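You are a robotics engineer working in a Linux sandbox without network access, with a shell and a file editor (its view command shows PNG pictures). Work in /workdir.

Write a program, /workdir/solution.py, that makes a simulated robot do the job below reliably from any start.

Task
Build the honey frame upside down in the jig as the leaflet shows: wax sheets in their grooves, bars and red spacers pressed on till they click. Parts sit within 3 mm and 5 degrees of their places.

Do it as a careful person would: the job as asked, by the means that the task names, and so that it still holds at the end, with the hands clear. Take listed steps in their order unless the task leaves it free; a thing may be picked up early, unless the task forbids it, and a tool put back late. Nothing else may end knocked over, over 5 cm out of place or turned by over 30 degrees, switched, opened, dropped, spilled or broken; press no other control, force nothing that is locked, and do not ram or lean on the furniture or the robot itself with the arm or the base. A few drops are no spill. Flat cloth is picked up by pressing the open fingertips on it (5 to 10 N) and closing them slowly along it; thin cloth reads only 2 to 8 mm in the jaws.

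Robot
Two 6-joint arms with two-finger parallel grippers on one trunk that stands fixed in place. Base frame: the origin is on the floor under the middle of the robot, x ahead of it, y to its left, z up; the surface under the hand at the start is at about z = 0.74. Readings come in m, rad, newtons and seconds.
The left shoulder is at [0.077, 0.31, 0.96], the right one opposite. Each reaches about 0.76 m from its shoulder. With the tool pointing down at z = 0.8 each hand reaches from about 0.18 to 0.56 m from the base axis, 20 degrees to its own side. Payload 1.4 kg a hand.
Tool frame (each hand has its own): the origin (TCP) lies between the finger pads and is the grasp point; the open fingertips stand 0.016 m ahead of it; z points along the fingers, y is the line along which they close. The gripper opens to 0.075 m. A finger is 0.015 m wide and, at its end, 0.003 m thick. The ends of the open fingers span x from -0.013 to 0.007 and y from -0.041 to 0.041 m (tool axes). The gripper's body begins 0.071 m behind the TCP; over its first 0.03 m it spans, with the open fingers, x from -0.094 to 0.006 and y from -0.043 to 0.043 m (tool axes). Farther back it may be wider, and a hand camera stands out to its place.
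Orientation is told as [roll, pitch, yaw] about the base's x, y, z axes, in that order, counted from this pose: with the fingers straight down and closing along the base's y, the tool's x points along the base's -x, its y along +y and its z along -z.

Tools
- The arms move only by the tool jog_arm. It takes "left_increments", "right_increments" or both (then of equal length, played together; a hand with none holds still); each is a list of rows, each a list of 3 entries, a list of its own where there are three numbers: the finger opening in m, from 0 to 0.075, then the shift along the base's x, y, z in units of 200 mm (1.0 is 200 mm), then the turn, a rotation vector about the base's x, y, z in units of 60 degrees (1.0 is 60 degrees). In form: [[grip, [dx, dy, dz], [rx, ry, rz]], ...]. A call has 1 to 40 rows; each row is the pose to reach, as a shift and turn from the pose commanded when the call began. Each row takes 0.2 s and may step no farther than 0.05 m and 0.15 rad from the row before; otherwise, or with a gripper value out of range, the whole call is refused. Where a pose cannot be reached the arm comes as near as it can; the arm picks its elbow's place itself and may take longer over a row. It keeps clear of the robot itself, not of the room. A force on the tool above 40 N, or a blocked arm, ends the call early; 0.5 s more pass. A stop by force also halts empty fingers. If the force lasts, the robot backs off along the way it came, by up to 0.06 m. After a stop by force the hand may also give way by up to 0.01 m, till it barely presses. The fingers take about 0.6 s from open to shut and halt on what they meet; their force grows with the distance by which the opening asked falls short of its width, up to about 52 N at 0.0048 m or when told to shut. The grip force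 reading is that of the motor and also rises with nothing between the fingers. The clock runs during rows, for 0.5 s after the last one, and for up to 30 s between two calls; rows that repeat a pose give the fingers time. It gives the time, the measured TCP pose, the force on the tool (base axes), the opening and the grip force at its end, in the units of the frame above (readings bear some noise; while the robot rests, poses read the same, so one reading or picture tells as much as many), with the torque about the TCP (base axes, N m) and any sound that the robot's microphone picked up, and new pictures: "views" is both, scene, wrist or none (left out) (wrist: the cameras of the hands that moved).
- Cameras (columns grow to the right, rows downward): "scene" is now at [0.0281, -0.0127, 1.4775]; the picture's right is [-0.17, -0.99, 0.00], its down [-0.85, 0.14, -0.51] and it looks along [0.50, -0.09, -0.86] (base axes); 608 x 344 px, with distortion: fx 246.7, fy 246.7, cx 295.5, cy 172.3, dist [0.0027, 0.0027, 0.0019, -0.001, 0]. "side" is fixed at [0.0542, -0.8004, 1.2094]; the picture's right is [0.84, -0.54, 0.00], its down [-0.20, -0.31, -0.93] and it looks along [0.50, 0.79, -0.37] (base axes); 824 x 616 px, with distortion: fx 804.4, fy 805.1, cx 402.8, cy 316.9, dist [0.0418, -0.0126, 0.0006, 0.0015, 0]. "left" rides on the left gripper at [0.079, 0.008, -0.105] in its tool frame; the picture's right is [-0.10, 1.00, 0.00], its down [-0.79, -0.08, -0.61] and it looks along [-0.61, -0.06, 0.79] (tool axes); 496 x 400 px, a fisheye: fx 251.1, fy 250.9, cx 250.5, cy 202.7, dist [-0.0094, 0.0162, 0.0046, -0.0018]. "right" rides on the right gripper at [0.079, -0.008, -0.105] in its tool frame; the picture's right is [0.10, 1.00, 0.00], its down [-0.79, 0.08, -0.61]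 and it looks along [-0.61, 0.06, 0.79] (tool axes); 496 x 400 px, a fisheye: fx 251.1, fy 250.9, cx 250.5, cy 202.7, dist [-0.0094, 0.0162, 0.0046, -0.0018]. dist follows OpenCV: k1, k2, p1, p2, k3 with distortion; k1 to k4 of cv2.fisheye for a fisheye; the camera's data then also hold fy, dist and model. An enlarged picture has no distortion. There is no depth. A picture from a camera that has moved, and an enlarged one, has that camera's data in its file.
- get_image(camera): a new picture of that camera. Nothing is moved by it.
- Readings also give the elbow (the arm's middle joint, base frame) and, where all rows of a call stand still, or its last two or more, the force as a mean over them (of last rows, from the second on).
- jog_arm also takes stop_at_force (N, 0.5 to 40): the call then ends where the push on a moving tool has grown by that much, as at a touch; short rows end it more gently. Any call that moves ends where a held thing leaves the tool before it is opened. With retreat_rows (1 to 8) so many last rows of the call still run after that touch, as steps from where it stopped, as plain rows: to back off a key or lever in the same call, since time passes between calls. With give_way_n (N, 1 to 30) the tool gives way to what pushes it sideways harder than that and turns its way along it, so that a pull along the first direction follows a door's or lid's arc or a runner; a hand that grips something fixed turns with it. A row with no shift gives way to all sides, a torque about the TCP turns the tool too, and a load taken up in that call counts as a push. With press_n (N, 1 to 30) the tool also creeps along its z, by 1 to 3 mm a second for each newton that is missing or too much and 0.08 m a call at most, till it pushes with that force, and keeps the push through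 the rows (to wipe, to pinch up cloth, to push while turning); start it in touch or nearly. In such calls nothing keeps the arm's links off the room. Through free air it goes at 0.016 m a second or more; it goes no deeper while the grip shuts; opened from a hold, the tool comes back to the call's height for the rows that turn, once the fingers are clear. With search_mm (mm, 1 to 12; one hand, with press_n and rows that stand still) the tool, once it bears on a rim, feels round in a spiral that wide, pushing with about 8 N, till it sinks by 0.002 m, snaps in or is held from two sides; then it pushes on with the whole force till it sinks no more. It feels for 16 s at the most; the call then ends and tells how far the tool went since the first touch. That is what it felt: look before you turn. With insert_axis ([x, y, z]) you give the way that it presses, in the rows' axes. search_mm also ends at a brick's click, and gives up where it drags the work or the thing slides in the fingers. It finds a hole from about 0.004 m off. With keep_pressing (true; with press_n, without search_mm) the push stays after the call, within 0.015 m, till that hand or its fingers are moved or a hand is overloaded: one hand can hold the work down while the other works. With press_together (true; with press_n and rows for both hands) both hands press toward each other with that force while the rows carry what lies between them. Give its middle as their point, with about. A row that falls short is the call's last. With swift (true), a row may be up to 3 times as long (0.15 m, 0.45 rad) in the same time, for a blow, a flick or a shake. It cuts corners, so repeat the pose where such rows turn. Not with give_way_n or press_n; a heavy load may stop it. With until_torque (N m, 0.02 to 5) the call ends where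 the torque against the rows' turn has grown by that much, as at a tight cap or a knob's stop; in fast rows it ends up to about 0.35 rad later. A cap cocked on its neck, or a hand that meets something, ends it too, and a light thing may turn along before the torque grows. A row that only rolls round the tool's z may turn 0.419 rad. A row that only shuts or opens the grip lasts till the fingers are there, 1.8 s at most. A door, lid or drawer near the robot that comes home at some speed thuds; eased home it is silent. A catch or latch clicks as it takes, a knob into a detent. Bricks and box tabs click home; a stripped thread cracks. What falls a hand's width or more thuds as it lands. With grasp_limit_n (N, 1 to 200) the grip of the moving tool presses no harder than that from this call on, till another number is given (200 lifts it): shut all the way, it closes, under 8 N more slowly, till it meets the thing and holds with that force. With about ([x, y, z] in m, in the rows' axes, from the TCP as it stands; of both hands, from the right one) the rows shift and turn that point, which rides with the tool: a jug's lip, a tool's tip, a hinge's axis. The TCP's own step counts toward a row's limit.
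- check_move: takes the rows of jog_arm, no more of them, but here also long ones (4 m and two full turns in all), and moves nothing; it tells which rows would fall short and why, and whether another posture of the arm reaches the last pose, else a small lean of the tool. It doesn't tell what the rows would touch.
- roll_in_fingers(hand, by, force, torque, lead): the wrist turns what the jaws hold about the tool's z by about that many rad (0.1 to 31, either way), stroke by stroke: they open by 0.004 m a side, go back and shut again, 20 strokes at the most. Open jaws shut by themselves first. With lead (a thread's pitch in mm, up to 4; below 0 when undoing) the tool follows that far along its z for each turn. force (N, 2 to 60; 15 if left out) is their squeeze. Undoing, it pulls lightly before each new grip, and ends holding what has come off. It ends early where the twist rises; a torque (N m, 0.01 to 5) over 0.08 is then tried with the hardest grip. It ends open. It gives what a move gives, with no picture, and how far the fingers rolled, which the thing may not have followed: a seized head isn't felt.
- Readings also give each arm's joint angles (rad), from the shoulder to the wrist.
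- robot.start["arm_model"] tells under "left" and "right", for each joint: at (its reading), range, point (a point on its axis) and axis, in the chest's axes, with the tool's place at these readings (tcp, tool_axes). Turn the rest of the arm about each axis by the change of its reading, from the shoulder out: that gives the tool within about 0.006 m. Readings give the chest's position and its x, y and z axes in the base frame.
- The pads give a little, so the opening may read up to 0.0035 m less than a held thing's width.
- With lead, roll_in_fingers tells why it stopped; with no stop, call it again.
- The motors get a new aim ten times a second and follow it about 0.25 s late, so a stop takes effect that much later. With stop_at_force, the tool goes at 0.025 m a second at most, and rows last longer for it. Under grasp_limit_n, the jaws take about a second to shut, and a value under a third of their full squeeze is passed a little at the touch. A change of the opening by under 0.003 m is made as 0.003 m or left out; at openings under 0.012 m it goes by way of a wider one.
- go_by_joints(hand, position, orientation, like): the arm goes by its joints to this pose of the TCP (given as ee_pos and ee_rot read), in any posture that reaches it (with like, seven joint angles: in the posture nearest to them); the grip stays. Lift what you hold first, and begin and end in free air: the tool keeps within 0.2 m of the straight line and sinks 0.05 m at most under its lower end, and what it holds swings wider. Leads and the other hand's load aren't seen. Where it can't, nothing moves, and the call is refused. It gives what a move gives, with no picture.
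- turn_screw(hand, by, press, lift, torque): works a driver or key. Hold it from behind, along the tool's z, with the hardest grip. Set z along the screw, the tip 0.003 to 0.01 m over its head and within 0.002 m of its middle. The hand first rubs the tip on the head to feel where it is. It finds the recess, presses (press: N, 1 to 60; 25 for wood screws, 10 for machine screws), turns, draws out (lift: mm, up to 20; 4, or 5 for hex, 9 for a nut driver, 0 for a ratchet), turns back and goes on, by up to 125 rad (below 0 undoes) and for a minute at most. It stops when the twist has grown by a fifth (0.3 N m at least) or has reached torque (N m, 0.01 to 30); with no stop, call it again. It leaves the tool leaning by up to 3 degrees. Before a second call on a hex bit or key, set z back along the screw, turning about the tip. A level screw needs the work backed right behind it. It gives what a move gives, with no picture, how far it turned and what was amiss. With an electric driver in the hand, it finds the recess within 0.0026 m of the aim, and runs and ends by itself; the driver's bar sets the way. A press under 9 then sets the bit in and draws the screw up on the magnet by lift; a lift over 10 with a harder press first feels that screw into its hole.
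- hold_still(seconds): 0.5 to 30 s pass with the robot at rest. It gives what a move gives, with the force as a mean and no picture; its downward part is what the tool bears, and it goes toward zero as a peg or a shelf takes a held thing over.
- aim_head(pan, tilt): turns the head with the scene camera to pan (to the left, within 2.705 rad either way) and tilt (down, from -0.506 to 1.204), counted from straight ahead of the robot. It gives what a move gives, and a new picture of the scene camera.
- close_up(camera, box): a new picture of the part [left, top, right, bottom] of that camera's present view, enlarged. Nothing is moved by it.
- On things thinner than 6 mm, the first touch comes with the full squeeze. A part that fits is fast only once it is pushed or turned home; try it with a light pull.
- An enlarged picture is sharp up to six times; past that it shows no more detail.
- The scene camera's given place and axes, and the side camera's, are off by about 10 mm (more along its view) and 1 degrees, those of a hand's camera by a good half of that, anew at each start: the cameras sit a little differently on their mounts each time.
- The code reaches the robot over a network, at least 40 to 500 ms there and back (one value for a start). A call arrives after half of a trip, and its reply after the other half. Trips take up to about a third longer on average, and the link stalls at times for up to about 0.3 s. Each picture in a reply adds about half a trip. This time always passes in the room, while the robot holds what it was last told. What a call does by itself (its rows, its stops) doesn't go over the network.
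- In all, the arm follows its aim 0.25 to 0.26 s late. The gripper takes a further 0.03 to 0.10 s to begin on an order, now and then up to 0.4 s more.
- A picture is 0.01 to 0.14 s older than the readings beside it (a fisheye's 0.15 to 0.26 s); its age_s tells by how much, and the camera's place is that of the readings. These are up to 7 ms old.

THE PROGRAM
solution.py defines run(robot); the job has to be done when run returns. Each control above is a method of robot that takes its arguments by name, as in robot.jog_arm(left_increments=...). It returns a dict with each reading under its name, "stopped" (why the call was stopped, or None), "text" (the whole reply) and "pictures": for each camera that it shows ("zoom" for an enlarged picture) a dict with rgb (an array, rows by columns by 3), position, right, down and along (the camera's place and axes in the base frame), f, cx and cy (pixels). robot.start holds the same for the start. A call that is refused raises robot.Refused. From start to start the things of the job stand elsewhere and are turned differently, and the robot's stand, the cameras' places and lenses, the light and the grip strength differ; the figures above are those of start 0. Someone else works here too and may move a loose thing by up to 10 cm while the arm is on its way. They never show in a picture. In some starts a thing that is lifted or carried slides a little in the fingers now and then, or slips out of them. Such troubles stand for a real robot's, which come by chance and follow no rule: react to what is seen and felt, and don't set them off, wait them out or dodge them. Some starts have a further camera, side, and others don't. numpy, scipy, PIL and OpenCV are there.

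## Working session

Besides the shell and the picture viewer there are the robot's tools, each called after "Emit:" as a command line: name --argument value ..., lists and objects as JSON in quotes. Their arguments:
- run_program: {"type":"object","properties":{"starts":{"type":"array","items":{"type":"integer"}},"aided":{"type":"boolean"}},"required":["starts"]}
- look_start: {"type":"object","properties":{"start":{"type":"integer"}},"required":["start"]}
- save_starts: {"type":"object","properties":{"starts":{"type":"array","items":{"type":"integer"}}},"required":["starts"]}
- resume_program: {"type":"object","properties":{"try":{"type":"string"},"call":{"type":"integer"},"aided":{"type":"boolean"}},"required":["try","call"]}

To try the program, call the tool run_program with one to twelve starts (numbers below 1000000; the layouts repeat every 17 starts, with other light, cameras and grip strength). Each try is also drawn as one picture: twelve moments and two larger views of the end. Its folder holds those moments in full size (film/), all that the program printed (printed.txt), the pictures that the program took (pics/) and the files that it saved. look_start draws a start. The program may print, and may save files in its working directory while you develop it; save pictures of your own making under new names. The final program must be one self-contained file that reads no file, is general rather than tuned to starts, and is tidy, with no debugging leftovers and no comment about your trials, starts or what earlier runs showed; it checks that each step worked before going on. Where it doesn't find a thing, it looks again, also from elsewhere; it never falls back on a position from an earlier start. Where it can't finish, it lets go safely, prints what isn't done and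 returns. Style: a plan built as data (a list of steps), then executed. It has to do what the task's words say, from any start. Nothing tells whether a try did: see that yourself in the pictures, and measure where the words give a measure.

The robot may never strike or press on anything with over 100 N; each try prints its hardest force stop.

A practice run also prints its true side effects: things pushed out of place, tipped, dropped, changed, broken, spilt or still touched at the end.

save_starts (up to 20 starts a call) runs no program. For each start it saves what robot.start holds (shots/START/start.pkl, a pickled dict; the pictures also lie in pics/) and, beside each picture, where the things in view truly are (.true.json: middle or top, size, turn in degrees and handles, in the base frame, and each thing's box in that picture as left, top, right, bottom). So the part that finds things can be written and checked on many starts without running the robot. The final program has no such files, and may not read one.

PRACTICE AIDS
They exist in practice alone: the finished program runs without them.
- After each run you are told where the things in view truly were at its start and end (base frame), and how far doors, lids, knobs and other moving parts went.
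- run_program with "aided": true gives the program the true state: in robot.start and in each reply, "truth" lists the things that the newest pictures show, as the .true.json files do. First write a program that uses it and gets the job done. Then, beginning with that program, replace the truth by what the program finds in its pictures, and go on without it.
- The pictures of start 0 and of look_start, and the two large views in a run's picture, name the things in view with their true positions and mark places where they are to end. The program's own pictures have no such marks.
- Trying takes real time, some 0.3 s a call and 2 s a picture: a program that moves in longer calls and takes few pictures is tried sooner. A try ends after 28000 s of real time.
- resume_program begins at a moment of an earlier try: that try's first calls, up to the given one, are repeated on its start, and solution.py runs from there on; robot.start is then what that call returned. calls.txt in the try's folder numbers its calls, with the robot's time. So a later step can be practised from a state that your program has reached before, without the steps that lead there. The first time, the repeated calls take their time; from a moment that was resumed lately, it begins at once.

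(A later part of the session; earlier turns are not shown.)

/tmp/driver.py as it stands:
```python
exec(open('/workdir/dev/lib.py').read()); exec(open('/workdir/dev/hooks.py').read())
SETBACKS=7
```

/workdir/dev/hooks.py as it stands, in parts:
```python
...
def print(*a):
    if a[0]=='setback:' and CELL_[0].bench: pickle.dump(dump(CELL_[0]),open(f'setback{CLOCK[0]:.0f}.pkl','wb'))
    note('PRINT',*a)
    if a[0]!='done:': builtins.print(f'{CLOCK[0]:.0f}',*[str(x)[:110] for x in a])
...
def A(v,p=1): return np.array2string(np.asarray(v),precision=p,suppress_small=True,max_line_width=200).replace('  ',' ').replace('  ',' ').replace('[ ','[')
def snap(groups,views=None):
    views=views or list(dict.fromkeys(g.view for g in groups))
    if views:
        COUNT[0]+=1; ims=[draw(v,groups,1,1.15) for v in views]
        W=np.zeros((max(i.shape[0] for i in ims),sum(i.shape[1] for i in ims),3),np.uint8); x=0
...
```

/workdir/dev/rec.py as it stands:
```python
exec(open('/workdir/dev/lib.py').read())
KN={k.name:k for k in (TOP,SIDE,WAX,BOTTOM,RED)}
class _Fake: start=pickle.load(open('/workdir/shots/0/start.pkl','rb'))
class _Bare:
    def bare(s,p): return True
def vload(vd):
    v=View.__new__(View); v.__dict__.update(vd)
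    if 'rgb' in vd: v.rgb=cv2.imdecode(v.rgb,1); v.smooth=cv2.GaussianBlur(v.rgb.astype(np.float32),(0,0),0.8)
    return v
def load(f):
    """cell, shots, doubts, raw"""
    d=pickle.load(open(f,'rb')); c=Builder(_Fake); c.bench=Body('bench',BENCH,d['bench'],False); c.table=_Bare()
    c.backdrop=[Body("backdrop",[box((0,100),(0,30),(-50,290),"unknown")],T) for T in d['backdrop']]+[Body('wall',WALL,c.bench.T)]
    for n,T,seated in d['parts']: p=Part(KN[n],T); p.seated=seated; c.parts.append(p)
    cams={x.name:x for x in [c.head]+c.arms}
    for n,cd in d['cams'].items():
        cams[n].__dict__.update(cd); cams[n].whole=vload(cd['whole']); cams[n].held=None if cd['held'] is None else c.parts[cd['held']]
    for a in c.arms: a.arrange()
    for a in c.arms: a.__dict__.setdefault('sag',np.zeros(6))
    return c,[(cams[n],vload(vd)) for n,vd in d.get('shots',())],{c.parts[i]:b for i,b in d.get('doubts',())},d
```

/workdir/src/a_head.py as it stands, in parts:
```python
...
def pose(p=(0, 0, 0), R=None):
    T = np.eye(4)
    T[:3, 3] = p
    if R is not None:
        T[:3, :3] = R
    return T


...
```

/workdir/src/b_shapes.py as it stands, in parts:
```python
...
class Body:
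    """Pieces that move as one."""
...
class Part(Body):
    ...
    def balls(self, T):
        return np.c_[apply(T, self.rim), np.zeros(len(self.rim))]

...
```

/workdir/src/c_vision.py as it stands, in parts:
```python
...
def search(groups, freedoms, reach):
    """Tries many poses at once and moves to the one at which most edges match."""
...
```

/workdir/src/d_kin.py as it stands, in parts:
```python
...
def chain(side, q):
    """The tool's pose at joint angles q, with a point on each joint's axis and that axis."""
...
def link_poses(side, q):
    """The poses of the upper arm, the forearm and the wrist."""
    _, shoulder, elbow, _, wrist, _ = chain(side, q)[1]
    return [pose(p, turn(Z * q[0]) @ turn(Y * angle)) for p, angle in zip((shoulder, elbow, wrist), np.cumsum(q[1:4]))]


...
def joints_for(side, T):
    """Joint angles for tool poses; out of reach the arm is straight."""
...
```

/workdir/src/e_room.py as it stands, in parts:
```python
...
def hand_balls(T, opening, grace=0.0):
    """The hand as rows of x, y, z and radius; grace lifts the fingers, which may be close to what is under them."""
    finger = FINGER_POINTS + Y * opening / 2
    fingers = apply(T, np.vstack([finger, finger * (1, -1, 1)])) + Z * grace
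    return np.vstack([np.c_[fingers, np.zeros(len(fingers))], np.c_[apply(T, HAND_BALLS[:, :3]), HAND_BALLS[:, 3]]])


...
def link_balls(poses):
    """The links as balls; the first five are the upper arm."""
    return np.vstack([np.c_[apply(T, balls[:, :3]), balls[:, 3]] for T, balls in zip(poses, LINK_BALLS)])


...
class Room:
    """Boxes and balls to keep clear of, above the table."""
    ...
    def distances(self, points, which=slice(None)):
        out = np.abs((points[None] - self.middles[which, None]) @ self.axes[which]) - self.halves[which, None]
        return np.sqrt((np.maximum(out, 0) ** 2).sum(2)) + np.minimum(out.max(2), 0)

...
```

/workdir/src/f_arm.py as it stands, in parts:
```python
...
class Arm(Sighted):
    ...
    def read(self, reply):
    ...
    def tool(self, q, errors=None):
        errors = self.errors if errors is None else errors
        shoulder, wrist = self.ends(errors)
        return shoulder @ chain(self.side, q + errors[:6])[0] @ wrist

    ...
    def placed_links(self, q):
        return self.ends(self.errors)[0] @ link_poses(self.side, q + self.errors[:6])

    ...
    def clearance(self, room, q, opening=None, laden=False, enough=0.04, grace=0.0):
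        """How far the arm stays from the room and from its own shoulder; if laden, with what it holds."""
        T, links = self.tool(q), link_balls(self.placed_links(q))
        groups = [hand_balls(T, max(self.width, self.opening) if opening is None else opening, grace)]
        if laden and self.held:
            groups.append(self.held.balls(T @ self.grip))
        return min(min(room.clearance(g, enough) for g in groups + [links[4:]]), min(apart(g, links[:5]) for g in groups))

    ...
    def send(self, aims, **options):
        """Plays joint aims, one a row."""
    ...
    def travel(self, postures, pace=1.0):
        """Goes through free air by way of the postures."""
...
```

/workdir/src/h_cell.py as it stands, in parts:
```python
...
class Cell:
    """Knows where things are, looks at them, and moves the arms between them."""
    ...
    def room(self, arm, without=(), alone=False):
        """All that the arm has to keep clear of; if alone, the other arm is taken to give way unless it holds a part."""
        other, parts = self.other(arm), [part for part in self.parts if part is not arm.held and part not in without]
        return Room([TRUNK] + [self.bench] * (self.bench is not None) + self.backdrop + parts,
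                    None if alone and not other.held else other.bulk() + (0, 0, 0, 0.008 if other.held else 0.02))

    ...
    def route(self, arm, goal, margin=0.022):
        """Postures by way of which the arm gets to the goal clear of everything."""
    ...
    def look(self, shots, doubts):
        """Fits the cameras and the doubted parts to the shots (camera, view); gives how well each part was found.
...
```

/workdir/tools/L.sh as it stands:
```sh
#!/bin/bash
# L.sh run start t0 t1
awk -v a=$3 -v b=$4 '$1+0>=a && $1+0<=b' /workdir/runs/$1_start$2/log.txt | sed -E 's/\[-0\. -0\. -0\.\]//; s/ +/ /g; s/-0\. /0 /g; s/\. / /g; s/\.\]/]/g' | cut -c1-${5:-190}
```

```bash
cd /workdir; grep -n 'done: press on the left spacer' runs/028_start40/log.txt; tools/L.sh 028 40 880 1180 190
```

```text
303: 810.2 PRINT done: press on the left spacer
 884.4 travel r 2 [0.93 0.91 -0.02 -0.63 -0.53 1.07] [-8 -16 -10 8 13 1] w58.8 F[0 -1 1.4]
 884.4 v051 r:0.82/87 d2.2 s:0.00/0 d0.0 | spacer 0.89 0.99/34 [-90.6 -58.7 0 0 0 29.7] mv0.6 f3 t0.2
 888.4 steady r [0.7 -0.6 -0.1 0.2 0.2 -0.1] miss0.9 w58.8 F[-0.3 0 0.6] 4s
 890.6 slide r [-0.8 -1.2 0.7 -0.2 0.6 0 ] miss1.5 w58.8 F[-2.1 -3.6 1.3]
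 894.1 steady r [-0.5 -1.3 -0.3 -0.2 0.3 0 ] miss1.4 w58.8 F[-2.1 -2.2 1.7] 4s
 896.1 jaws r 0 w36.4 F[-0.1 0 -0.2] 36.9
 896.1 == grasp done TRUE [-91 -59 8] yaw 120.0 tilt 0 est [-90.6 -58.7 7.4]
 898.5 slide r [0.9 1.6 2 0.4 -0.1 0.1] miss2.2 w36.4 F[1.1 1.9 -0.6]
 898.5 v052 r:0.76/105 d1.2 s:0.00/0 d0.0 | spacer 0.84 0.99/22 [-89.8 -57.4 21.5 -0.1 -0.3 30.2] mv0.7 f3 t0.2
 898.5 == lift done purchase 5.3 TRUE [-90 -57 30] yaw 120.0 tilt 0 est [-89.9 -57.4 28.9]
 898.5 route right None t3.4
 918.0 >> heard: thud
 918.0 travel r 3 [-0.14 0.8 0.08 -0.82 0.62 -1.42] [7 -18 -1 6 -23 1] w36.4 F[-1.3 0.2 1.8]
 928.4 travel l 2 [-1.12 0.73 0.23 -1.87 0.6 1.33] [5 -13 -1 25 5 -2] w50.4 F[-0.8 2.6 0.3]
 928.4 v053 l:0.44/191 d1.8 r:0.39/158 d4.1 s:0.24/204 d1.5 | spacer 0.54 0.70/46 [1.7 -188.4 52.2 1.6 -3.5 -178.9] mv0.8 f35 t3.6 stray right 3
 943.1 steady r [0.9 0.8 2.8 0.4 -0.1 0 ] miss1.6 w36.4 F[-2 1.1 2.3] 15s
 943.1 v054 l:0.39/191 d1.3 r:0.40/141 d4.3 s:0.12/183 d0.2 | spacer 0.51 0.69/47 [1.1 -188.6 38.9 1.3 -1.7 -180 ] mv1.0 f35 t3.5 stray left 3 stray right 3
 950.7 steady r [-0.6 0.1 0.2 0.2 0.2 -0.1] miss0.7 w36.4 F[0.5 -0.2 2.5] 8s
 953.1 part [-0.3 -188.8 33.9 0.4 -1.4 179.7] w36.4 F[0 -0.9 2.7]
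 955.5 part [-0.2 -188.3 33.4 0 -2 179.9] [0 0 -1.2] w36.4 F[-0.8 -0.4 3.9]
 957.9 part [-0.3 -188.5 32.4 0.4 -2 179.7] [0 0 -2.4] w36.4 F[-1.5 0.7 5.1]
 959.4 part [2.3 -190 39.2 -0.6 -0.7 179.7] w36.4 F[3.9 -1 -1.1]
 959.4 v055 l:0.40/192 d0.9 r:0.42/121 d10.8 s:0.16/182 d0.7 | spacer 0.44 0.50/46 [-3.6 -190.6 40.4 2.1 11.8 177.7] mv6.0 f35 t3.7 stray right 8
 974.5 steady r [4.5 -1.9 5 1.1 -0.5 0 ] miss5.2 w36.4 F[-0.8 1.9 4.9] 15s
 974.5 v056 l:0.37/188 d1.1 r:0.19/138 d6.7 s:0.21/194 d0.3 | spacer 0.61 0.70/58 [10 -191.8 40 -1 -1.9 179.7] mv5.3 f25 t2.6 stray left 3 stray right 8
 988.2 steady r [4.4 -0.8 2.5 0 -1.5 0 ] miss5.0 w36.4 F[5.4 -2 4.5] 14s
 988.2 v057 l:0.37/183 d0.7 r:0.24/161 d2.1 s:0.19/199 d0.6 | spacer 0.47 0.56/48 [5.5 -193.3 38.4 2.2 -1.3 -179.9] mv2.2 f35 t3.7
1003.1 steady r [2.9 -2.1 2.9 -0.4 -0.6 -0.1] miss3.9 w36.4 F[1 -1.2 7.8] 15s
1003.1 v058 l:0.38/182 d0.3 r:0.25/156 d0.7 s:0.18/194 d0.3 | spacer 0.39 0.54/52 [3.5 -192.8 37.8 -1.1 0.3 179.8] mv0.6 f35 t3.6
1018.0 steady r [1.2 -1.9 2.2 0.1 -0.2 -0.1] miss2.4 w36.4 F[0.5 -1.6 7.5] 15s
1020.3 part [2.1 -192.2 37 -0.2 -0.1 179.7] w36.4 F[1.9 -4.2 11.2]
1022.7 part [2.5 -192.3 36.6 -0.2 0 179.7] [0 0 -1.2] w36.4 F[3.6 -4.4 13.4]
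1025.1 part [2.4 -192.3 35.9 0.2 0 179.6] [0 0 -2.4] w36.4 F[0.8 -2.4 13.2]
1026.7 part [0.5 -191.5 37.6 -0.1 -0.2 179.8] w36.4 F[4.9 -4.9 5.4]
1030.3 travel l 1 [-0.94 0.91 0.61 -2.84 0.19 1.29] [-7 -16 -11 19 13 3] w50.4 F[-0.7 -0.5 3.3]
1030.3 v059 l:0.23/194 d0.8 r:0.27/143 d4.5 s:0.15/239 d0.3 | spacer 0.68 0.72/67 [0.2 -190.8 37.4 -1.1 -12.9 179.5] mv0.8 f25 t2.8 stray right 8
1044.3 steady r [-5.1 4 -2 1.1 1.1 0.2] miss7.1 w36.4 F[0.6 -0.5 2.8] 14s
1044.3 v060 l:0.28/182 d1.2 r:0.44/113 d1.7 s:0.15/215 d0.5 | spacer 0.54 0.58/58 [-6.1 -185.7 33.3 -1.4 1.4 -179.3] mv0.7 f35 t3.6
1059.0 steady r [-0.8 1.3 -2 0.1 0.4 0.1] miss1.8 w36.4 F[-0.3 -1 0.4] 15s
1059.0 v061 l:0.27/186 d1.0 r:0.45/96 d1.3 s:0.16/225 d0.4 | spacer 0.56 0.61/54 [-1.5 -187.8 33.5 -0.5 0.3 -179.9] mv1.2 f25 t2.8 stray left 3
1069.4 steady r [-0.7 0.2 -1.2 -0.2 0.2 0.1] miss0.9 w36.4 F[1 0.2 0.8] 10s
1069.4 v062 l:0.28/189 d0.5 r:0.43/97 d1.2 s:0.16/235 d0.3 | spacer 0.56 0.64/67 [-0.9 -189.5 34.2 -0.3 -0.3 -179.9] mv0.6 f25 t2.8
1076.2 steady r [-0.6 -0.3 -0.6 -0.2 0.1 0.1] miss0.7 w36.4 F[-2.8 1.9 2.8] 7s
1078.6 part [-1.1 -187.1 32.9 0.6 -1.6 179.8] w36.4 F[-1.1 -0.4 4.5]
1081.0 part [-0.8 -187.2 32.3 -0.5 2 -179.9] [0 0 -1.2] w36.4 F[-0.6 -0.2 4.8]
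1083.3 part [-0.3 -187.6 32 -0.4 2 -179.9] [0 0 -2.4] w36.4 F[1.3 -1.8 6.4]
1084.9 part [1.4 -190 37.9 -0.2 0 179.9] w36.4 F[3.6 -1.8 0.4]
1084.9 v063 l:0.27/197 d1.6 r:0.41/127 d3.6 s:0.19/255 d1.3 | spacer 0.61 0.65/64 [1.8 -190.5 37.8 0.5 -1.3 -179.4] mv0.7 f25 t3.0 stray left 3 stray right 3
1095.5 steady r [-0.3 -0.6 -1.6 -0.2 0.1 0 ] miss0.9 w36.4 F[-2.6 0.3 2.1] 11s
1095.5 v064 l:0.27/189 d0.5 r:0.50/87 d2.7 s:0.16/235 d0.3 | spacer 0.49 0.55/72 [-2.3 -189.5 34.3 -0.6 -1.7 -179.6] mv1.5 f35 t3.7 stray right 3
1103.3 steady r [-0.4 0.6 -1.4 -0.2 0.2 0.1] miss0.9 w36.4 F[-0.7 0.5 1.2] 8s
1105.7 part [-1.1 -187.7 33.5 -0.3 -1.9 180 ] w36.4 F[-1.5 0 4.2]
1108.1 part [-1.6 -187 32.8 0 1.8 -180 ] [0 0 -1.2] w36.4 F[-4.8 0.2 6.7]
1110.5 part [-0.7 -188 32.5 -0.2 -1.8 180 ] [0 0 -2.4] w36.4 F[0.1 -0.7 5.9]
1112.0 part [1.6 -189.7 38.7 -0.4 -0.5 179.9] w36.4 F[3.8 0 -0.7]
1115.7 travel l 1 [-1.12 0.74 0.22 -1.88 0.6 1.33] [5 21 3 -1 -7 -1] w50.4 F[0.5 0.1 -3 ]
1115.7 v065 l:0.45/182 d1.3 r:0.41/142 d4.9 s:0.18/228 d0.5 | spacer 0.44 0.50/45 [1.8 -191.4 38.6 -1.5 12.7 179.2] mv1.7 f35 t3.6 stray right 8 stray spacer 3
1130.7 steady r [3.6 -1.3 3.2 0.7 -0.6 -0.1] miss4.1 w36.4 F[0.8 -0.5 4.7] 15s
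1130.7 v066 l:0.36/184 d2.6 r:0.24/125 d8.6 s:0.20/239 d0.4 | spacer 0.55 0.66/68 [6.8 -192 39.1 -2 -7.8 179 ] mv1.6 f35 t3.7 stray left 3 stray right 8
1145.5 steady r [-2.2 0.3 -1.3 0.1 0.6 0.1] miss2.5 w36.4 F[-0.5 0.4 1.9] 15s
1145.5 v067 l:0.40/190 d1.1 r:0.23/117 d1.3 s:0.14/211 d0.1 | spacer 0.51 0.59/54 [-0.4 -190.7 33.9 1.3 -1.9 179.8] mv0.9 f35 t3.7 stray left 8
1156.8 steady r [-0.8 0.4 -1.9 -0.4 0.2 0.2] miss1.1 w36.4 F[1.3 -0.8 0.9] 11s
1159.2 part [1.3 -189.4 32.9 0.2 -1.2 179.9] w36.4 F[-1.5 -1.4 4.9]
1161.6 part [1.6 -189.4 32.5 0 -1.3 179.8] [0 0 -1.2] w36.4 F[-0.9 -1.9 5.4]
1164.0 part [1.3 -189.5 31.7 0.3 -1.2 179.9] [0 0 -2.4] w36.4 F[-5 -0.8 8.1]
1165.6 part [-0.4 -190.1 37.3 0.2 -0.1 180 ] w36.4 F[-0.2 0.3 0 ]
1165.6 PRINT setback: the spacer does not go in
1166.8 jaws l 50 w50.4 F[0.6 -0.5 -1.2] 0.0
1177.4 travel l 2 [0.59 -0.04 0.22 -0.18 0 0.01] [-11 9 -13 -1 7 13] w50.4 F[0.3 -0.9 0.3]
1178.6 jaws r 0 w36.4 F[0.7 -0.6 -0.2] 36.8
1178.6 ##### spacer SEAT [0 -190.3 20.4 0 0 0 ] r0.30@[0,0,13] w36 t38 k0 t0.0
1179.6 travel r 1 [-0.16 0.85 0.05 -0.77 0.69 -1.37] [0 20 4 -11 -2 -4] w36.4 F[-0.4 0.3 -1.7]
```

```bash
cd /workdir; ls runs/028_start40/film; tools/L.sh 028 40 810 884 190; python3 -c "
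import cv2,numpy as np
ims=[cv2.imread('runs/028_start40/'+n) for n in ('v052.jpg','v053.jpg')]
w=max(i.shape[1] for i in ims)
cv2.imwrite('/tmp/o.png',np.vstack([np.pad(i,((0,0),(0,w-i.shape[1]),(0,0))) for i in ims]))
"
```

```text
00_0s.png
01_46s.png
02_115s.png
03_205s.png
04_325s.png
05_511s.png
06_794s.png
07_988s.png
08_1217s.png
09_1514s.png
10_1865s.png
11_2291s.png
 810.2 slide l [-0.2 -0.4 1 0 -0.2 -0.1] miss0.6 w50.2 F[-2 0 -1.5]
 810.2 == let_go done TRUE [0 190 28] yaw -89.0 tilt 0 est [-0.7 189.9 28.3]
 810.2 PRINT done: press on the left spacer
 810.2 ##### spacer via [-90 -60 0 0 0 30] l0.01@[0,0,10] w37 t20 k0 t4.4
 825.5 travel r 2 [-0.59 -0.04 0.22 -0.18 0 -0.01] [11 8 1 -1 -9 -11] w22.8 F[0.4 0.6 -1.7]
 831.0 travel l 2 [-0.22 1.02 -0.5 -0.87 -0.11 -0.16] [5 -16 6 -1 -7 -7] w59.2 F[-9.9 3.1 0.1]
 831.0 v046 l:0.73/120 d1.4 s:0.86/233 d1.4 | spacer 0.88 0.93/69 [112.1 199.1 0 0 0 66.6] mv1.3 f4 t0.3
 835.2 steady l [0.2 -0.8 -1 0 0 0.2] miss0.9 w59.2 F[-1.5 0.5 -0.2] 4s
 837.4 slide l [0.2 -0.3 3.5 0.1 -0.2 0 ] miss1.1 w59.2 F[0.3 0.1 1.9]
 841.2 steady l [-1.1 -0.3 0.8 0.1 0.1 -0.1] miss1.1 w59.2 F[0 0.1 -0.3] 4s
 843.1 jaws l 0 w36.4 F[-1.2 0.1 0.2] 36.4
 843.1 == grasp done TRUE [111 197 8] yaw 155.0 tilt 0 est [112.1 199.1 7.4]
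 845.5 slide l [0.3 1.5 0.5 0.1 0 0.1] miss1.6 w36.4 F[-0.4 0.6 -0.4]
 845.5 v047 l:0.75/115 d1.9 s:0.91/183 d0.5 | spacer 0.69 0.77/67 [111.7 199 20.4 1.3 -0.3 66.2] mv1.7 f4 t0.3
 845.5 == lift done purchase 5.6 TRUE [111 199 28] yaw 155.0 tilt 0 est [111.7 198.9 27.8]
 855.2 travel l 5 [-0.87 0.88 -0.21 -1.04 -0.12 -0.15] [4 -16 -12 10 -4 -1] w36.4 F[0.2 -0.3 0.9]
 855.2 v048 l:0.70/152 d2.7 s:0.79/101 d0.2 | spacer 0.64 0.74/74 [-83.9 -61.2 33.3 -1.3 -0.1 29.5] mv2.5 f4 t0.4
 859.5 steady l [-1.3 0.2 0.7 0.3 0.1 0.1] miss1.4 w36.4 F[-1.3 1.6 -0.4] 4s
 859.5 v049 l:0.76/99 d1.1 s:0.63/62 d0.1 | spacer 0.68 0.77/80 [-92.2 -60.4 8.8 0.2 0.2 29.8] mv1.4 f4 t0.3
 862.5 part [-90.3 -58.6 0.5 0.1 -0.1 30 ] w36.4 F[-5.1 5 1.1]
 862.5 == put done purchase 5.7 TRUE [-90 -59 8] yaw 120.0 tilt 1 est [-90.3 -58.6 7.9]
 863.9 jaws l 50 w50.4 F[-0.5 0.3 0.4] 0.0
 866.5 slide l [-0.3 0.8 -1.7 0.1 -0.1 0 ] miss1.0 w50.4 F[-3.9 4.1 -1.5]
 866.5 == let_go done TRUE [-90 -59 7] yaw 120.0 tilt 0 est [-90.3 -58.6 7.9]
 866.5 v050 l:0.74/137 d0.9 s:0.70/57 d0.4 | spacer 0.72 0.80/80 [-90.4 -59.3 0 0 0 29.5] mv0.9 f4 t0.3
 866.5 ##### spacer SEAT [0 -190.3 20.4 0 0 0 ] r0.30@[0,0,12] w37 t35 k0 t0.4
 875.6 travel l 2 [0.59 -0.04 0.22 -0.18 0 0.01] [-8 8 -9 -3 -7 -2] w50.4 F[4.1 1.9 2.7]
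```

View /tmp/o.png

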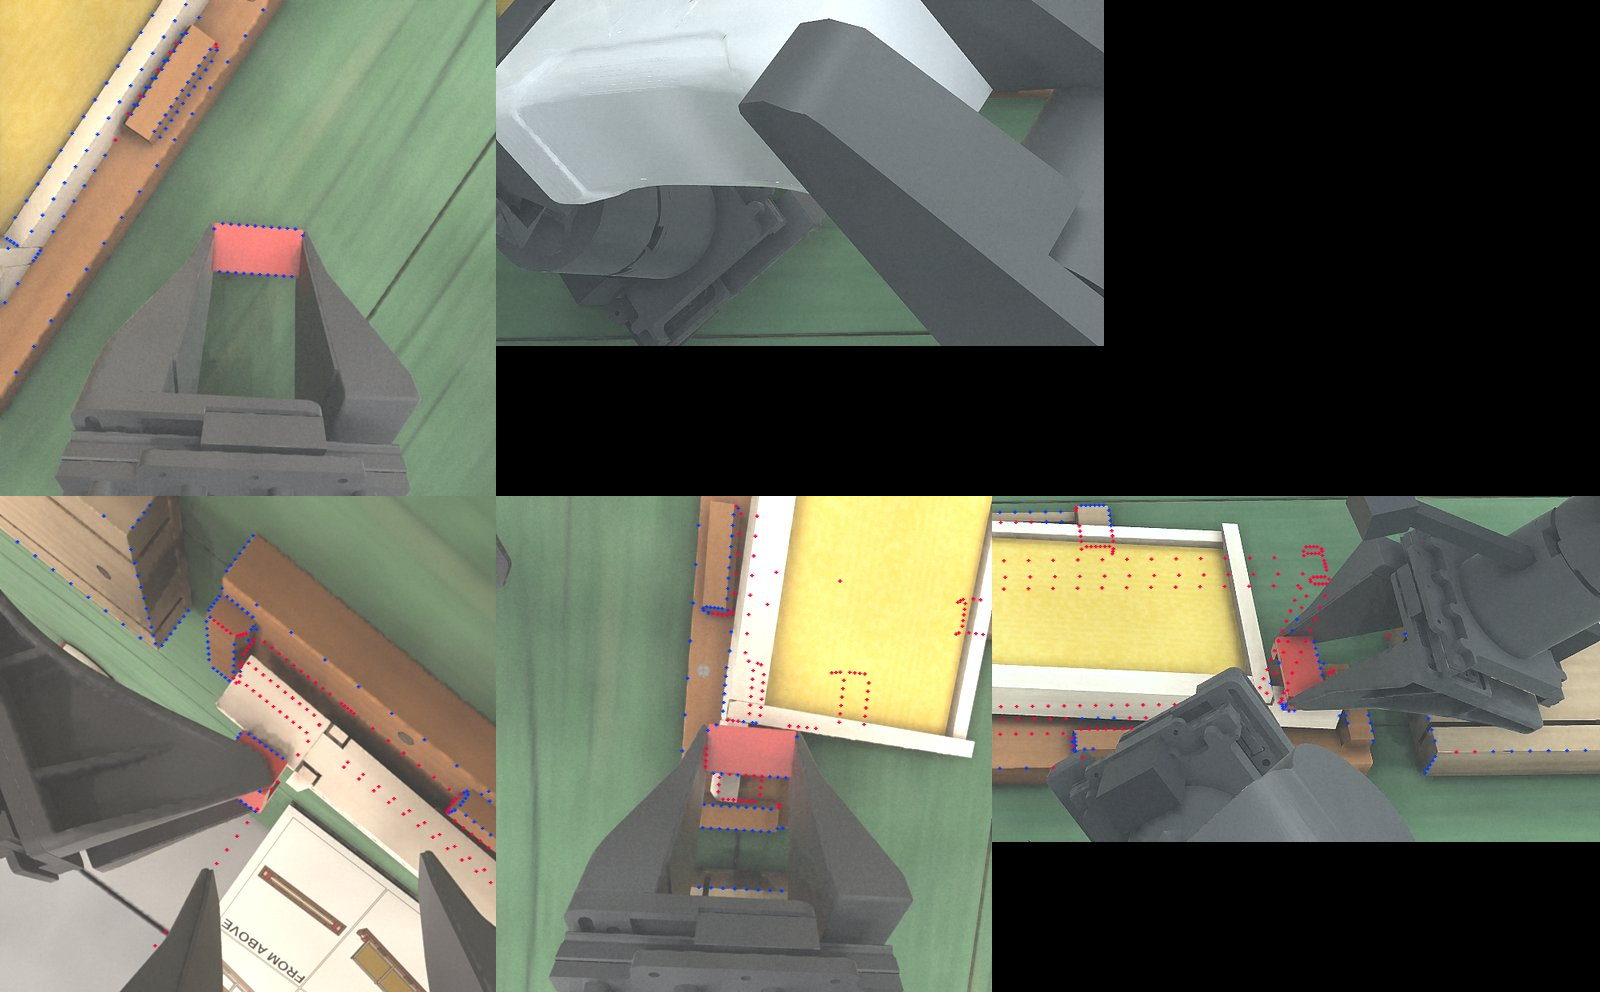

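```bash
cd /workdir; cat > /tmp/t2.py <<'E'
exec(open('/workdir/dev/rec.py').read())
c,sh,db,raw=load('runs/028_start40/v052.pkl'); c.look(sh,db); a=c.arms[1]
goal=vec(-0.14,0.8,0.08,-0.82,0.62,-1.42); room=c.room(a)
print('errors',np.degrees(a.errors[:6]),a.errors[6:9],'true q',joints_for(-1,a.T),'q',a.q)
def parts(q):
    T=a.tool(q); hb=hand_balls(T,a.width); n=len(FINGER_POINTS)*2; L=link_balls(a.placed_links(q))
    return [round(room.clearance(g,0.1)*1e3) for g in (hb[:n],hb[n:n+23],hb[n+23:],L[4:],a.held.balls(T@a.grip))]
print('fingers palm camera links held',parts(a.q),parts(goal))
for k in range(12):
    w=c.route(a,goal,0.022 if k<8 else 0.012)
    if w is None: print(None); continue
    prof=[]; s=a.q
    for e in w:
        prof.append([min(parts(s+(e-s)*t)[:4]) for t in np.linspace(0,1,11)]); s=e
    print(len(w),*prof)
E
python3 /tmp/t2.py; sed -n '/898/,/930/p' runs/028_start40/calls.txt | head -20
```

```text
errors [ 0.38  0.32  0.16  0.69 -1.04  0.19] [-0.   -0.01 -0.  ] true q [ 0.92  0.88  0.06 -0.68 -0.55  1.1 ] q [ 0.93  0.91 -0.01 -0.65 -0.52  1.08]
fingers palm camera links held [26, 45, 60, 67, 21] [6, 43, 36, 100, 2]
3 [26, 41, 49, 44, 39, 33, 33, 33, 32, 41, 55] [55, 42, 38, 37, 30, 31, 34, 29, 33, 55, 77] [77, 69, 59, 48, 39, 30, 17, 7, 5, 3, 6]
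3 [26, 39, 38, 40, 31, 27, 38, 49, 61, 76, 91] [91, 82, 72, 61, 50, 44, 45, 49, 57, 66, 82] [82, 64, 49, 37, 31, 28, 24, 19, 13, 7, 6]
None
None
3 [26, 40, 35, 23, 17, 19, 25, 22, 27, 39, 53] [53, 54, 56, 56, 55, 55, 58, 68, 81, 98, 100] [100, 97, 80, 64, 52, 42, 30, 21, 14, 8, 6]
3 [26, 39, 32, 23, 24, 30, 29, 31, 41, 51, 66] [66, 54, 48, 45, 31, 16, 21, 24, 20, 27, 48] [48, 43, 39, 34, 30, 25, 21, 16, 12, 8, 6]
3 [26, 37, 45, 37, 32, 28, 28, 34, 44, 52, 61] [61, 50, 43, 39, 33, 19, 29, 40, 37, 38, 40] [40, 36, 32, 29, 25, 22, 18, 14, 11, 8, 6]
None
3 [26, 38, 43, 37, 37, 31, 22, 23, 30, 36, 42] [42, 40, 39, 36, 36, 38, 32, 32, 42, 55, 73] [73, 57, 44, 36, 29, 23, 17, 13, 10, 9, 6]
3 [26, 41, 25, 23, 15, 22, 37, 54, 71, 90, 100] [100, 100, 89, 80, 74, 72, 73, 77, 84, 94, 100] [100, 85, 65, 47, 34, 27, 20, 15, 10, 6, 6]
None
3 [26, 39, 40, 35, 30, 17, 20, 25, 31, 39, 47] [47, 35, 25, 22, 30, 44, 65, 91, 100, 100, 100] [100, 100, 100, 100, 78, 57, 42, 29, 13, 7, 6]
401 898.5 s jog_arm
402 898.6 s close_up
403 898.8 s close_up
404 911.4 s jog_arm
405 918.0 s jog_arm
406 927.0 s jog_arm
407 928.4 s jog_arm
408 928.5 s close_up
409 928.6 s close_up
410 928.7 s close_up
411 936.0 s jog_arm
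412 939.5 s jog_arm
413 943.1 s jog_arm
414 943.2 s close_up
415 943.4 s close_up
416 943.5 s close_up
417 950.7 s jog_arm
418 953.1 s jog_arm
419 955.5 s jog_arm
420 957.9 s jog_arm
```

```bash
cd /workdir; grep -H 'leant' runs/02[5-8]_start*/log.txt | sed -E 's/runs.//; s/.log.txt//; s/ +/ /g' | awk '{print $1}' | cut -d: -f1 | uniq -c; for x in "38 990 1017" "38 1060 1078" "39 100 112" "39 172 180" "39 750 765" "42 970 984"; do echo "--- $x"; tools/L.sh 028 $x 150 | sed 's/out of reach, approached as far as the arm can//'; done
```

```text
      5 025_start11
      8 025_start15
     23 025_start4
--- 38 990 1017
 991.8 == press done clicks 5 TRUE [-1 190 28] yaw 92.0 tilt 0 est [-0.6 191.2 27.8]
 993.0 jaws l 52 w51.8 F[-1 0.1 -1.1] 0.0
 995.6 slide l [1.6 0.3 1.3 0 -0.6 -0.2] miss1.7 w51.8 F[-1.9 -0.7 -2 ]
 995.6 == let_go done TRUE [-1 190 28] yaw 92.0 tilt 0 est [-0.6 191.2 27.8]
 995.6 PRINT done: press on the left spacer
 995.6 ##### spacer SEAT [0 -190.3 20.4 0 0 0 ] r0.90@[0,0,12] w37 t35 k0 t0.7
1006.2 travel r 2 [1.29 1.23 -0.69 -0.51 -0.57 1.45] [-5 -23 15 -7 13 2] w59.0 F[-1.2 -10.4 2.1]
1006.2 v058 r:0.87/14 d1.4 s:0.00/0 d0.2 | spacer 0.92 1.00/47 [-132.4 162 0 0 0 48.9] mv1.9 f2 t0.1
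1010.2 steady r [-0.7 -0.3 -2 -0.4 0.2 0.2] miss1.0 w59.0 F[0.1 -0.9 -1 ] 4s
1012.2 slide r [0.2 1.3 4.6 0.2 0 0.1] miss1.9 w59.0 F[-0.9 -2 1.5]
1013.0 >> right hand : row 1 (row 1: the arm would meet the robot's body; short by 0.003 m and 0.017 rad
1013.8 >> right hand : row 1 (row 1: the arm would meet the robot's body; short by 0.02 m and 0.052 rad)
1014.8 >> right hand : row 1 (row 1: the arm would meet the robot's body; short by 0.019 m and 0.052 rad
1015.6 >> right hand : row 1 (row 1: the arm would meet the robot's body; short by 0.02 m and 0.052 rad)
1015.6 steady r [-3.6 -1.8 -1 -1.2 0.4 0.9] miss4.0 w59.0 F[1.1 2.3 1.7] 3s
1015.6 PRINT setback: the hand does not get to the spacer
1016.8 jaws l 52 w51.8 F[0.4 -0.1 -1.2] 0.0
--- 38 1060 1078
1067.3 steady r [-0.6 -1.8 -3 -0.4 0.2 0 ] miss2.1 w59.3 F[-0.5 -2.2 -0.3] 8s
1069.3 slide r [-0.6 0.3 1.6 0.2 0 0 ] miss0.9 w59.3 F[-0.5 -3.5 1.5]
1070.1 >> right hand : row 1 (row 1: the arm would meet the robot's body; short by 0.005 m and 0.017 rad
1070.9 >> right hand : row 1 (row 1: the arm would meet the robot's body; short by 0.02 m and 0.052 rad)
1071.7 >> right hand : row 1 (row 1: the arm would meet the robot's body; short by 0.02 m and 0.052 rad)
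1072.5 >> right hand : row 1 (row 1: the arm would meet the robot's body; short by 0.021 m and 0.052 rad
1072.5 steady r [-2.9 -0.8 -1.2 -0.7 0.3 0.7] miss3.1 w59.3 F[-0.2 -1.5 1.6] 3s
1074.5 jaws r 0 w40.1 F[0 -0.2 1.9] 35.9
1074.5 == grasp done TRUE [-134 162 8] yaw -37.0 tilt 1 est [-132.4 161.6 7.4]
1075.3 >> right hand : row 1 (row 1: the arm would meet the robot's body; short by 0.008 m and 0.052 rad
1075.3 slide r [0 0 -20 0 0 0] miss6.0 w40.1 F[0.4 0.8 2 ]
1076.1 >> right hand : row 1 (row 1: the arm would meet the robot's body; short by 0.03 m and 0.052 rad)
1076.1 slide r [0 -0.1 -40 0 0 0.1] miss12.0 w40.1 F[1.4 0.3 1.5]
1076.9 >> right hand : row 1 (row 1: the arm would meet the robot's body; short by 0.008 m and 0.035 rad
1076.9 slide r [0 -0.2 -60 0 0 0.1] miss18.0 w40.1 F[0.3 1.3 2.3]
1076.9 v064 r:0.82/37 d0.7 s:0.00/0 d0.3 | spacer 0.79 0.85/52 [-133.4 160.6 -0.5 -0.9 -1.2 53.3] mv1.7 f3 t0.1
1076.9 == lift done purchase 6.8 TRUE [-134 162 8] yaw -37.0 tilt 1 est [-133.6 160.7 6.9]
1076.9 route right None t3.3
1076.9 route right None t3.3
1076.9 route right None t3.4
1076.9 route right None t3.2
1076.9 PRINT setback: no clear way for the right arm
--- 39 100 112
 108.4 >> right hand : row 2 (row 2: the arm would meet the robot's body; short by 0.012 m and 0.0 rad)
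 108.4 travel r 2 [1.22 0.88 0.23 -1.24 -1.29 -0.19] [-10 -74 55 -6 14 27] w20.0 F[0.3 -3.7 2.2]
 108.4 v008 r:0.87/139 d3.3 r:0.00/0 d3.3 r:0.81/20 d3.3 l:0.90/38 d0.8 l:0.93/55 d0.8 s:0.82/61 d0.6 s:0.80/87 d0.6 s:0.82/71 d0.6 | top bar 0.68 0.7
--- 39 172 180
 176.4 travel l 2 [-0.66 0.8 -0.23 -1.26 -0.62 -0.69] [5 -12 -11 10 9 10] w21.2 F[-1.7 1.8 0.1]
 177.3 >> right hand : row 1 (row 1: the arm would meet the robot's body; short by 0.004 m and 0.0 rad)
 177.3 travel r 1 [1.2 0.78 0.43 -1.42 -1.28 -0.1 ] [16 34 -148 175 4 -59] w20.0 F[-0.3 -1.2 0.5]
 177.3 v014 r:0.98/11 d0.7 l:0.90/92 d3.1 s:0.85/125 d0.3 | side bar 0.32 0.58/41 [5.1 -172.6 61.5 -0.1 -5.8 -178.9] mv4.3 f15 t1.1
--- 39 750 765
 756.0 travel l 3 [0.18 0.75 0.05 -0.65 -0.88 -1.84] [-3 -15 6 0 11 6] w36.1 F[-3.7 -2.4 2.7]
 761.4 >> right hand : row 23 (row 23: the arm would meet the robot's body; short by 0.004 m and 0.017 r
 761.4 travel r 1 [1.27 0.99 0.26 -2.5 -0.85 -1.78] [-14 -52 16 51 4 48] w15.2 F[-1.1 -3.5 3.2]
 761.4 v047 r:0.75/202 d2.7 l:0.85/163 d3.2 s:0.78/280 d0.9 | spacer 0.74 0.78/66 [2.4 188.3 49.5 -0.1 1.5 179.3] mv3.6 f5 t0.7
--- 42 970 984
 972.0 travel l 3 [0.09 0.85 -0.02 -0.7 -0.58 1.43] [-7 -20 13 -7 25 -3] w36.4 F[-2.1 -0.9 0.5]
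 980.7 >> right hand : row 37 (row 37: the arm would meet the robot's body; short by 0.004 m and 0.052 r
 981.8 >> right hand : row 1 (row 1: the arm would meet the robot's body; short by 0.013 m and 0.122 rad
 981.8 travel r 3 [1.23 0.94 0.45 -2.64 -0.85 -1.64] [-85 -227 -362 882 605 703] w23.0 F[-0.1 0 1.4]
 981.8 v048 r:0.72/199 d2.6 l:0.70/125 d0.8 s:0.80/198 d0.8 | spacer 0.57 0.82/52 [0 189.3 49.7 -2.1 -5.4 179.1] mv1.4 f5 t0.6
```

```bash
cd /workdir; cat > solution.py <<'E'
exec(open('/workdir/dev/lib.py').read())
P=lambda v:(np.asarray(v)*1e3).round().astype(int).tolist()
def txt(r): return [l[:170] for l in r['text'].split('\n') if not l.startswith(('left_','right_','clock','chest','head pan','truth','picture','stops so far','left joints','right joints')) and l.strip()]
def run(robot):
    c=Cell(robot); a=c.arms[1]
    def sync(a,q):
        T=chain(a.side,q)[0]; t=LAST[0]['clock']
        r=robot.go_by_joints(hand=a.name,position=T[:3,3].tolist(),orientation=Rotation.from_matrix(T[:3,:3]@DOWN).as_euler('xyz').tolist(),like=LAST[0][a.name+'_joint angles'])
        a.read(r); a.aim=q; print('sync',round(r['clock']-t,1),P(a.q-q),txt(r))
    LAST=[robot.start]; _r=a.read
    def rd(r): LAST[0]=r; _r(r)
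    a.read=rd
    def rest(): q=a.aim; a.send([q+TREMOR*(-1)**k*max(1-k/14,0) for k in range(15)]); print('rest',P(a.q-a.aim))
    rest(); sync(a,a.q); rest(); sync(a,a.q+0.03); rest()
    a.travel([vec(0,0.5,-0.3,-0.6,0.6,1.0)]); rest(); sync(a,a.q); rest(); sync(a,a.aim); rest()
    for a in c.arms: a.travel([c.rest(a)])
    for a in c.arms:
      for q3 in (-0.7,0,0.6):
        out=[]
        for q2 in (0.0,0.4,0.7,0.9,1.1,1.3):
            s=chain(a.side,a.aim)[0]; rows=[]; sw=np.r_[0,np.arange(0.8,1.6,0.025)]
            for w in sw:
                g=gap(s,chain(a.side,vec(-a.side*w,q2,q3,min(-q2-q3-0.6,-0.3),0,0))[0]); rows.append([0.05,(g[:3]/0.2).tolist(),(g[3:]/(60*DEG)).tolist()])
            try:
                t=robot.check_move(**{a.name+'_increments':rows})['text']
                import re; m=re.search(r'[rR]ows? (\d+)',t)
                out.append('%.2f'%sw[int(m[1])-1] if m else 'ok')
                if q2==0.9 and q3==0 and a.side>0: print(t[:500])
            except robot.Refused as e: out.append('R'); print(str(e)[:100])
        print(a.name,q3,*out)
E
```

```text
(no output)
```

Emit:
run_program --starts '[36]'

```text
start 36: the program ran to its end; ended at 49 s after 49 calls; force stops 0; side effects: none; picture: runs/031_start36/film.png
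truly, at the start (base frame, m): grooved top bar middle [0.555, 0.039, 0.748], turned -85.0 degrees; wax foundation sheet middle [0.451, -0.335, 0.804], turned -90.0 degrees; wax foundation sheet middle [0.509, -0.335, 0.804], turned -90.0 degrees; side bar middle [0.54, 0.405, 0.816], turned -90.0 degrees; side bar middle [0.54, 0.355, 0.816], turned -90.0 degrees; side bar middle [0.54, 0.305, 0.816], turned -90.0 degrees; thin bottom bar middle [0.605, 0.02, 0.755], turned -90.0 degrees; frame spacer middle [0.388, 0.475, 0.747], turned 145.0 degrees; frame spacer middle [0.301, 0.297, 0.747], turned -119.0 degrees
truly, at the end (base frame, m): grooved top bar middle [0.555, 0.039, 0.748], turned -85.0 degrees; wax foundation sheet middle [0.451, -0.335, 0.804], turned -90.0 degrees; wax foundation sheet middle [0.509, -0.335, 0.804], turned -90.0 degrees; side bar middle [0.54, 0.405, 0.816], turned -90.0 degrees; side bar middle [0.54, 0.355, 0.816], turned -90.0 degrees; side bar middle [0.54, 0.305, 0.816], turned -90.0 degrees; thin bottom bar middle [0.605, 0.02, 0.755], turned -90.0 degrees; frame spacer middle [0.388, 0.475, 0.747], turned 145.0 degrees; frame spacer middle [0.301, 0.297, 0.747], turned -119.0 degrees
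rest [-1, 4, -1, 1, 0, 0]
sync 0.9 [-1, 2, -2, 2, 1, 1] []
rest [-2, 3, 1, 1, 1, 2]
sync 1.0 [-3, -11, -7, -4, -10, -6] []
rest [1, 2, -4, 3, 0, -2]
rest [-2, 3, -4, 1, 0, 1]
sync 0.9 [0, 0, 0, 0, 0, 0] []
rest [-1, 3, 6, -2, 2, 1]
sync 1.0 [-1, 3, 6, -2, 2, 1] []
rest [-1, 1, 5, -1, 0, -1]
left -0.7 ok ok 1.43 1.38 1.30 1.30
left hand would fall short: row 20, 21, 22, 23, 24, 25, 26, 27, 28, 29, 30, 31, 32, 33 (row 20: the arm would meet the robot's body; short by 0.011 m and 0.017 rad; no clear posture reaches the last pose from here)
left 0 ok ok 1.25 1.25 1.25 1.20
left 0.6 ok 1.13 1.18 1.10 1.03 0.95
right -0.7 ok ok 1.43 1.38 1.30 1.30
right 0 ok ok 1.25 1.25 1.25 1.20
right 0.6 ok 1.13 1.18 1.10 1.03 0.95
```

```bash
cd /workdir; cp /tmp/driver.py solution.py; cat > /tmp/t3.py <<'E'
exec(open('/workdir/dev/lib.py').read())
D=[(-0.7,(9,9,1.43,1.38,1.30,1.30)),(0,(9,9,1.25,1.25,1.25,1.2)),(0.6,(9,1.13,1.18,1.10,1.03,.95))]
Q=[vec(min(w,1.58),q2,q3,min(-q2-q3-0.6,-0.3),0,0) for q3,ws in D for q2,w in zip((0,.4,.7,.9,1.1,1.3),ws)]
Q+=[vec(1.22,.88,.23,-1.24,-1.29,-.19),vec(1.2,.78,.43,-1.42,-1.28,-.1),vec(1.27,.99,.26,-2.5,-.85,-1.78),vec(1.29,1.23,-.69,-.51,-.57,1.45)]
for q in Q:
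    L=link_balls(link_poses(-1,q)); H=hand_balls(chain(-1,q)[0],.05); A=np.vstack([L[2:],H])
    out=[]
    for b in (box((-50,50),(-60,60),(0,900),'unknown'),box((-200,125),(-420,420),(0,155),'unknown')):
        r=Room([Body('t',[b],pose(Z*TABLE_Z))]); d=r.distances(A[:,:3])[0]-A[:,3]; k=d.argmin(); out+=[round(d[k]*1e3),k+2,(A[k]*1e3).round().astype(int).tolist()]
    print(q[:3],*out)
E
python3 /tmp/t3.py
```

```text
[ 1.58  0.   -0.7 ] -43 140 [7, 17, 1329, 0] 142 2 [60, -280, 1092, 55]
[ 1.58  0.4  -0.7 ] -37 8 [58, -42, 1308, 45] 132 2 [59, -229, 1082, 55]
[ 1.43  0.7  -0.7 ] -12 5 [90, -87, 1212, 60] 87 21 [111, 236, 982, 0]
[ 1.38  0.9  -0.7 ] -9 4 [103, -77, 1124, 65] 17 28 [142, 273, 898, 0]
[ 1.3  1.1 -0.7] 13 4 [128, -54, 1080, 65] 31 319 [167, 144, 859, 11]
[ 1.3  1.3 -0.7] 18 4 [133, -36, 1031, 65] 32 319 [168, 150, 761, 11]
[1.58 0.   0.  ] -42 304 [25, 25, 1132, 17] 142 2 [60, -280, 1092, 55]
[1.58 0.4  0.  ] -38 7 [58, -48, 1214, 46] 28 21 [31, 174, 923, 0]
[1.25 0.7  0.  ] 27 5 [136, -71, 1184, 60] 25 319 [161, 54, 870, 11]
[1.25 0.9  0.  ] 20 4 [132, -85, 1124, 65] 28 319 [164, 63, 789, 11]
[1.25 1.1  0.  ] 25 4 [140, -58, 1080, 65] 24 9 [187, 81, 924, 44]
[1.2 1.3 0. ] 42 3 [136, -104, 1013, 55] 26 8 [196, 50, 893, 45]
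[1.58 0.   0.6 ] -43 150 [7, 14, 959, 0] 0 21 [32, 58, 895, 0]
[1.13 0.4  0.6 ] 57 5 [136, -139, 1209, 60] 19 319 [155, -60, 849, 11]
[1.18 0.7  0.6 ] 39 4 [132, -124, 1162, 65] 10 319 [146, -49, 761, 11]
[1.1 0.9 0.6] 54 4 [163, -98, 1124, 65] 31 10 [198, -29, 884, 42]
[1.03 1.1  0.6 ] 77 3 [161, -132, 1050, 55] 39 10 [206, -57, 829, 42]
[0.95 1.3  0.6 ] 94 3 [183, -129, 1013, 55] 40 10 [207, -95, 779, 42]
[1.22 0.88 0.23] 27 4 [137, -90, 1128, 65] 29 11 [196, 72, 862, 42]
[1.2  0.78 0.43] 32 4 [135, -108, 1148, 65] 25 12 [189, 32, 903, 40]
[1.27 0.99 0.26] 17 4 [131, -70, 1105, 65] 4 10 [171, 58, 891, 42]
[ 1.29  1.23 -0.69] 19 4 [134, -42, 1048, 65] 34 11 [201, 188, 900, 42]
```

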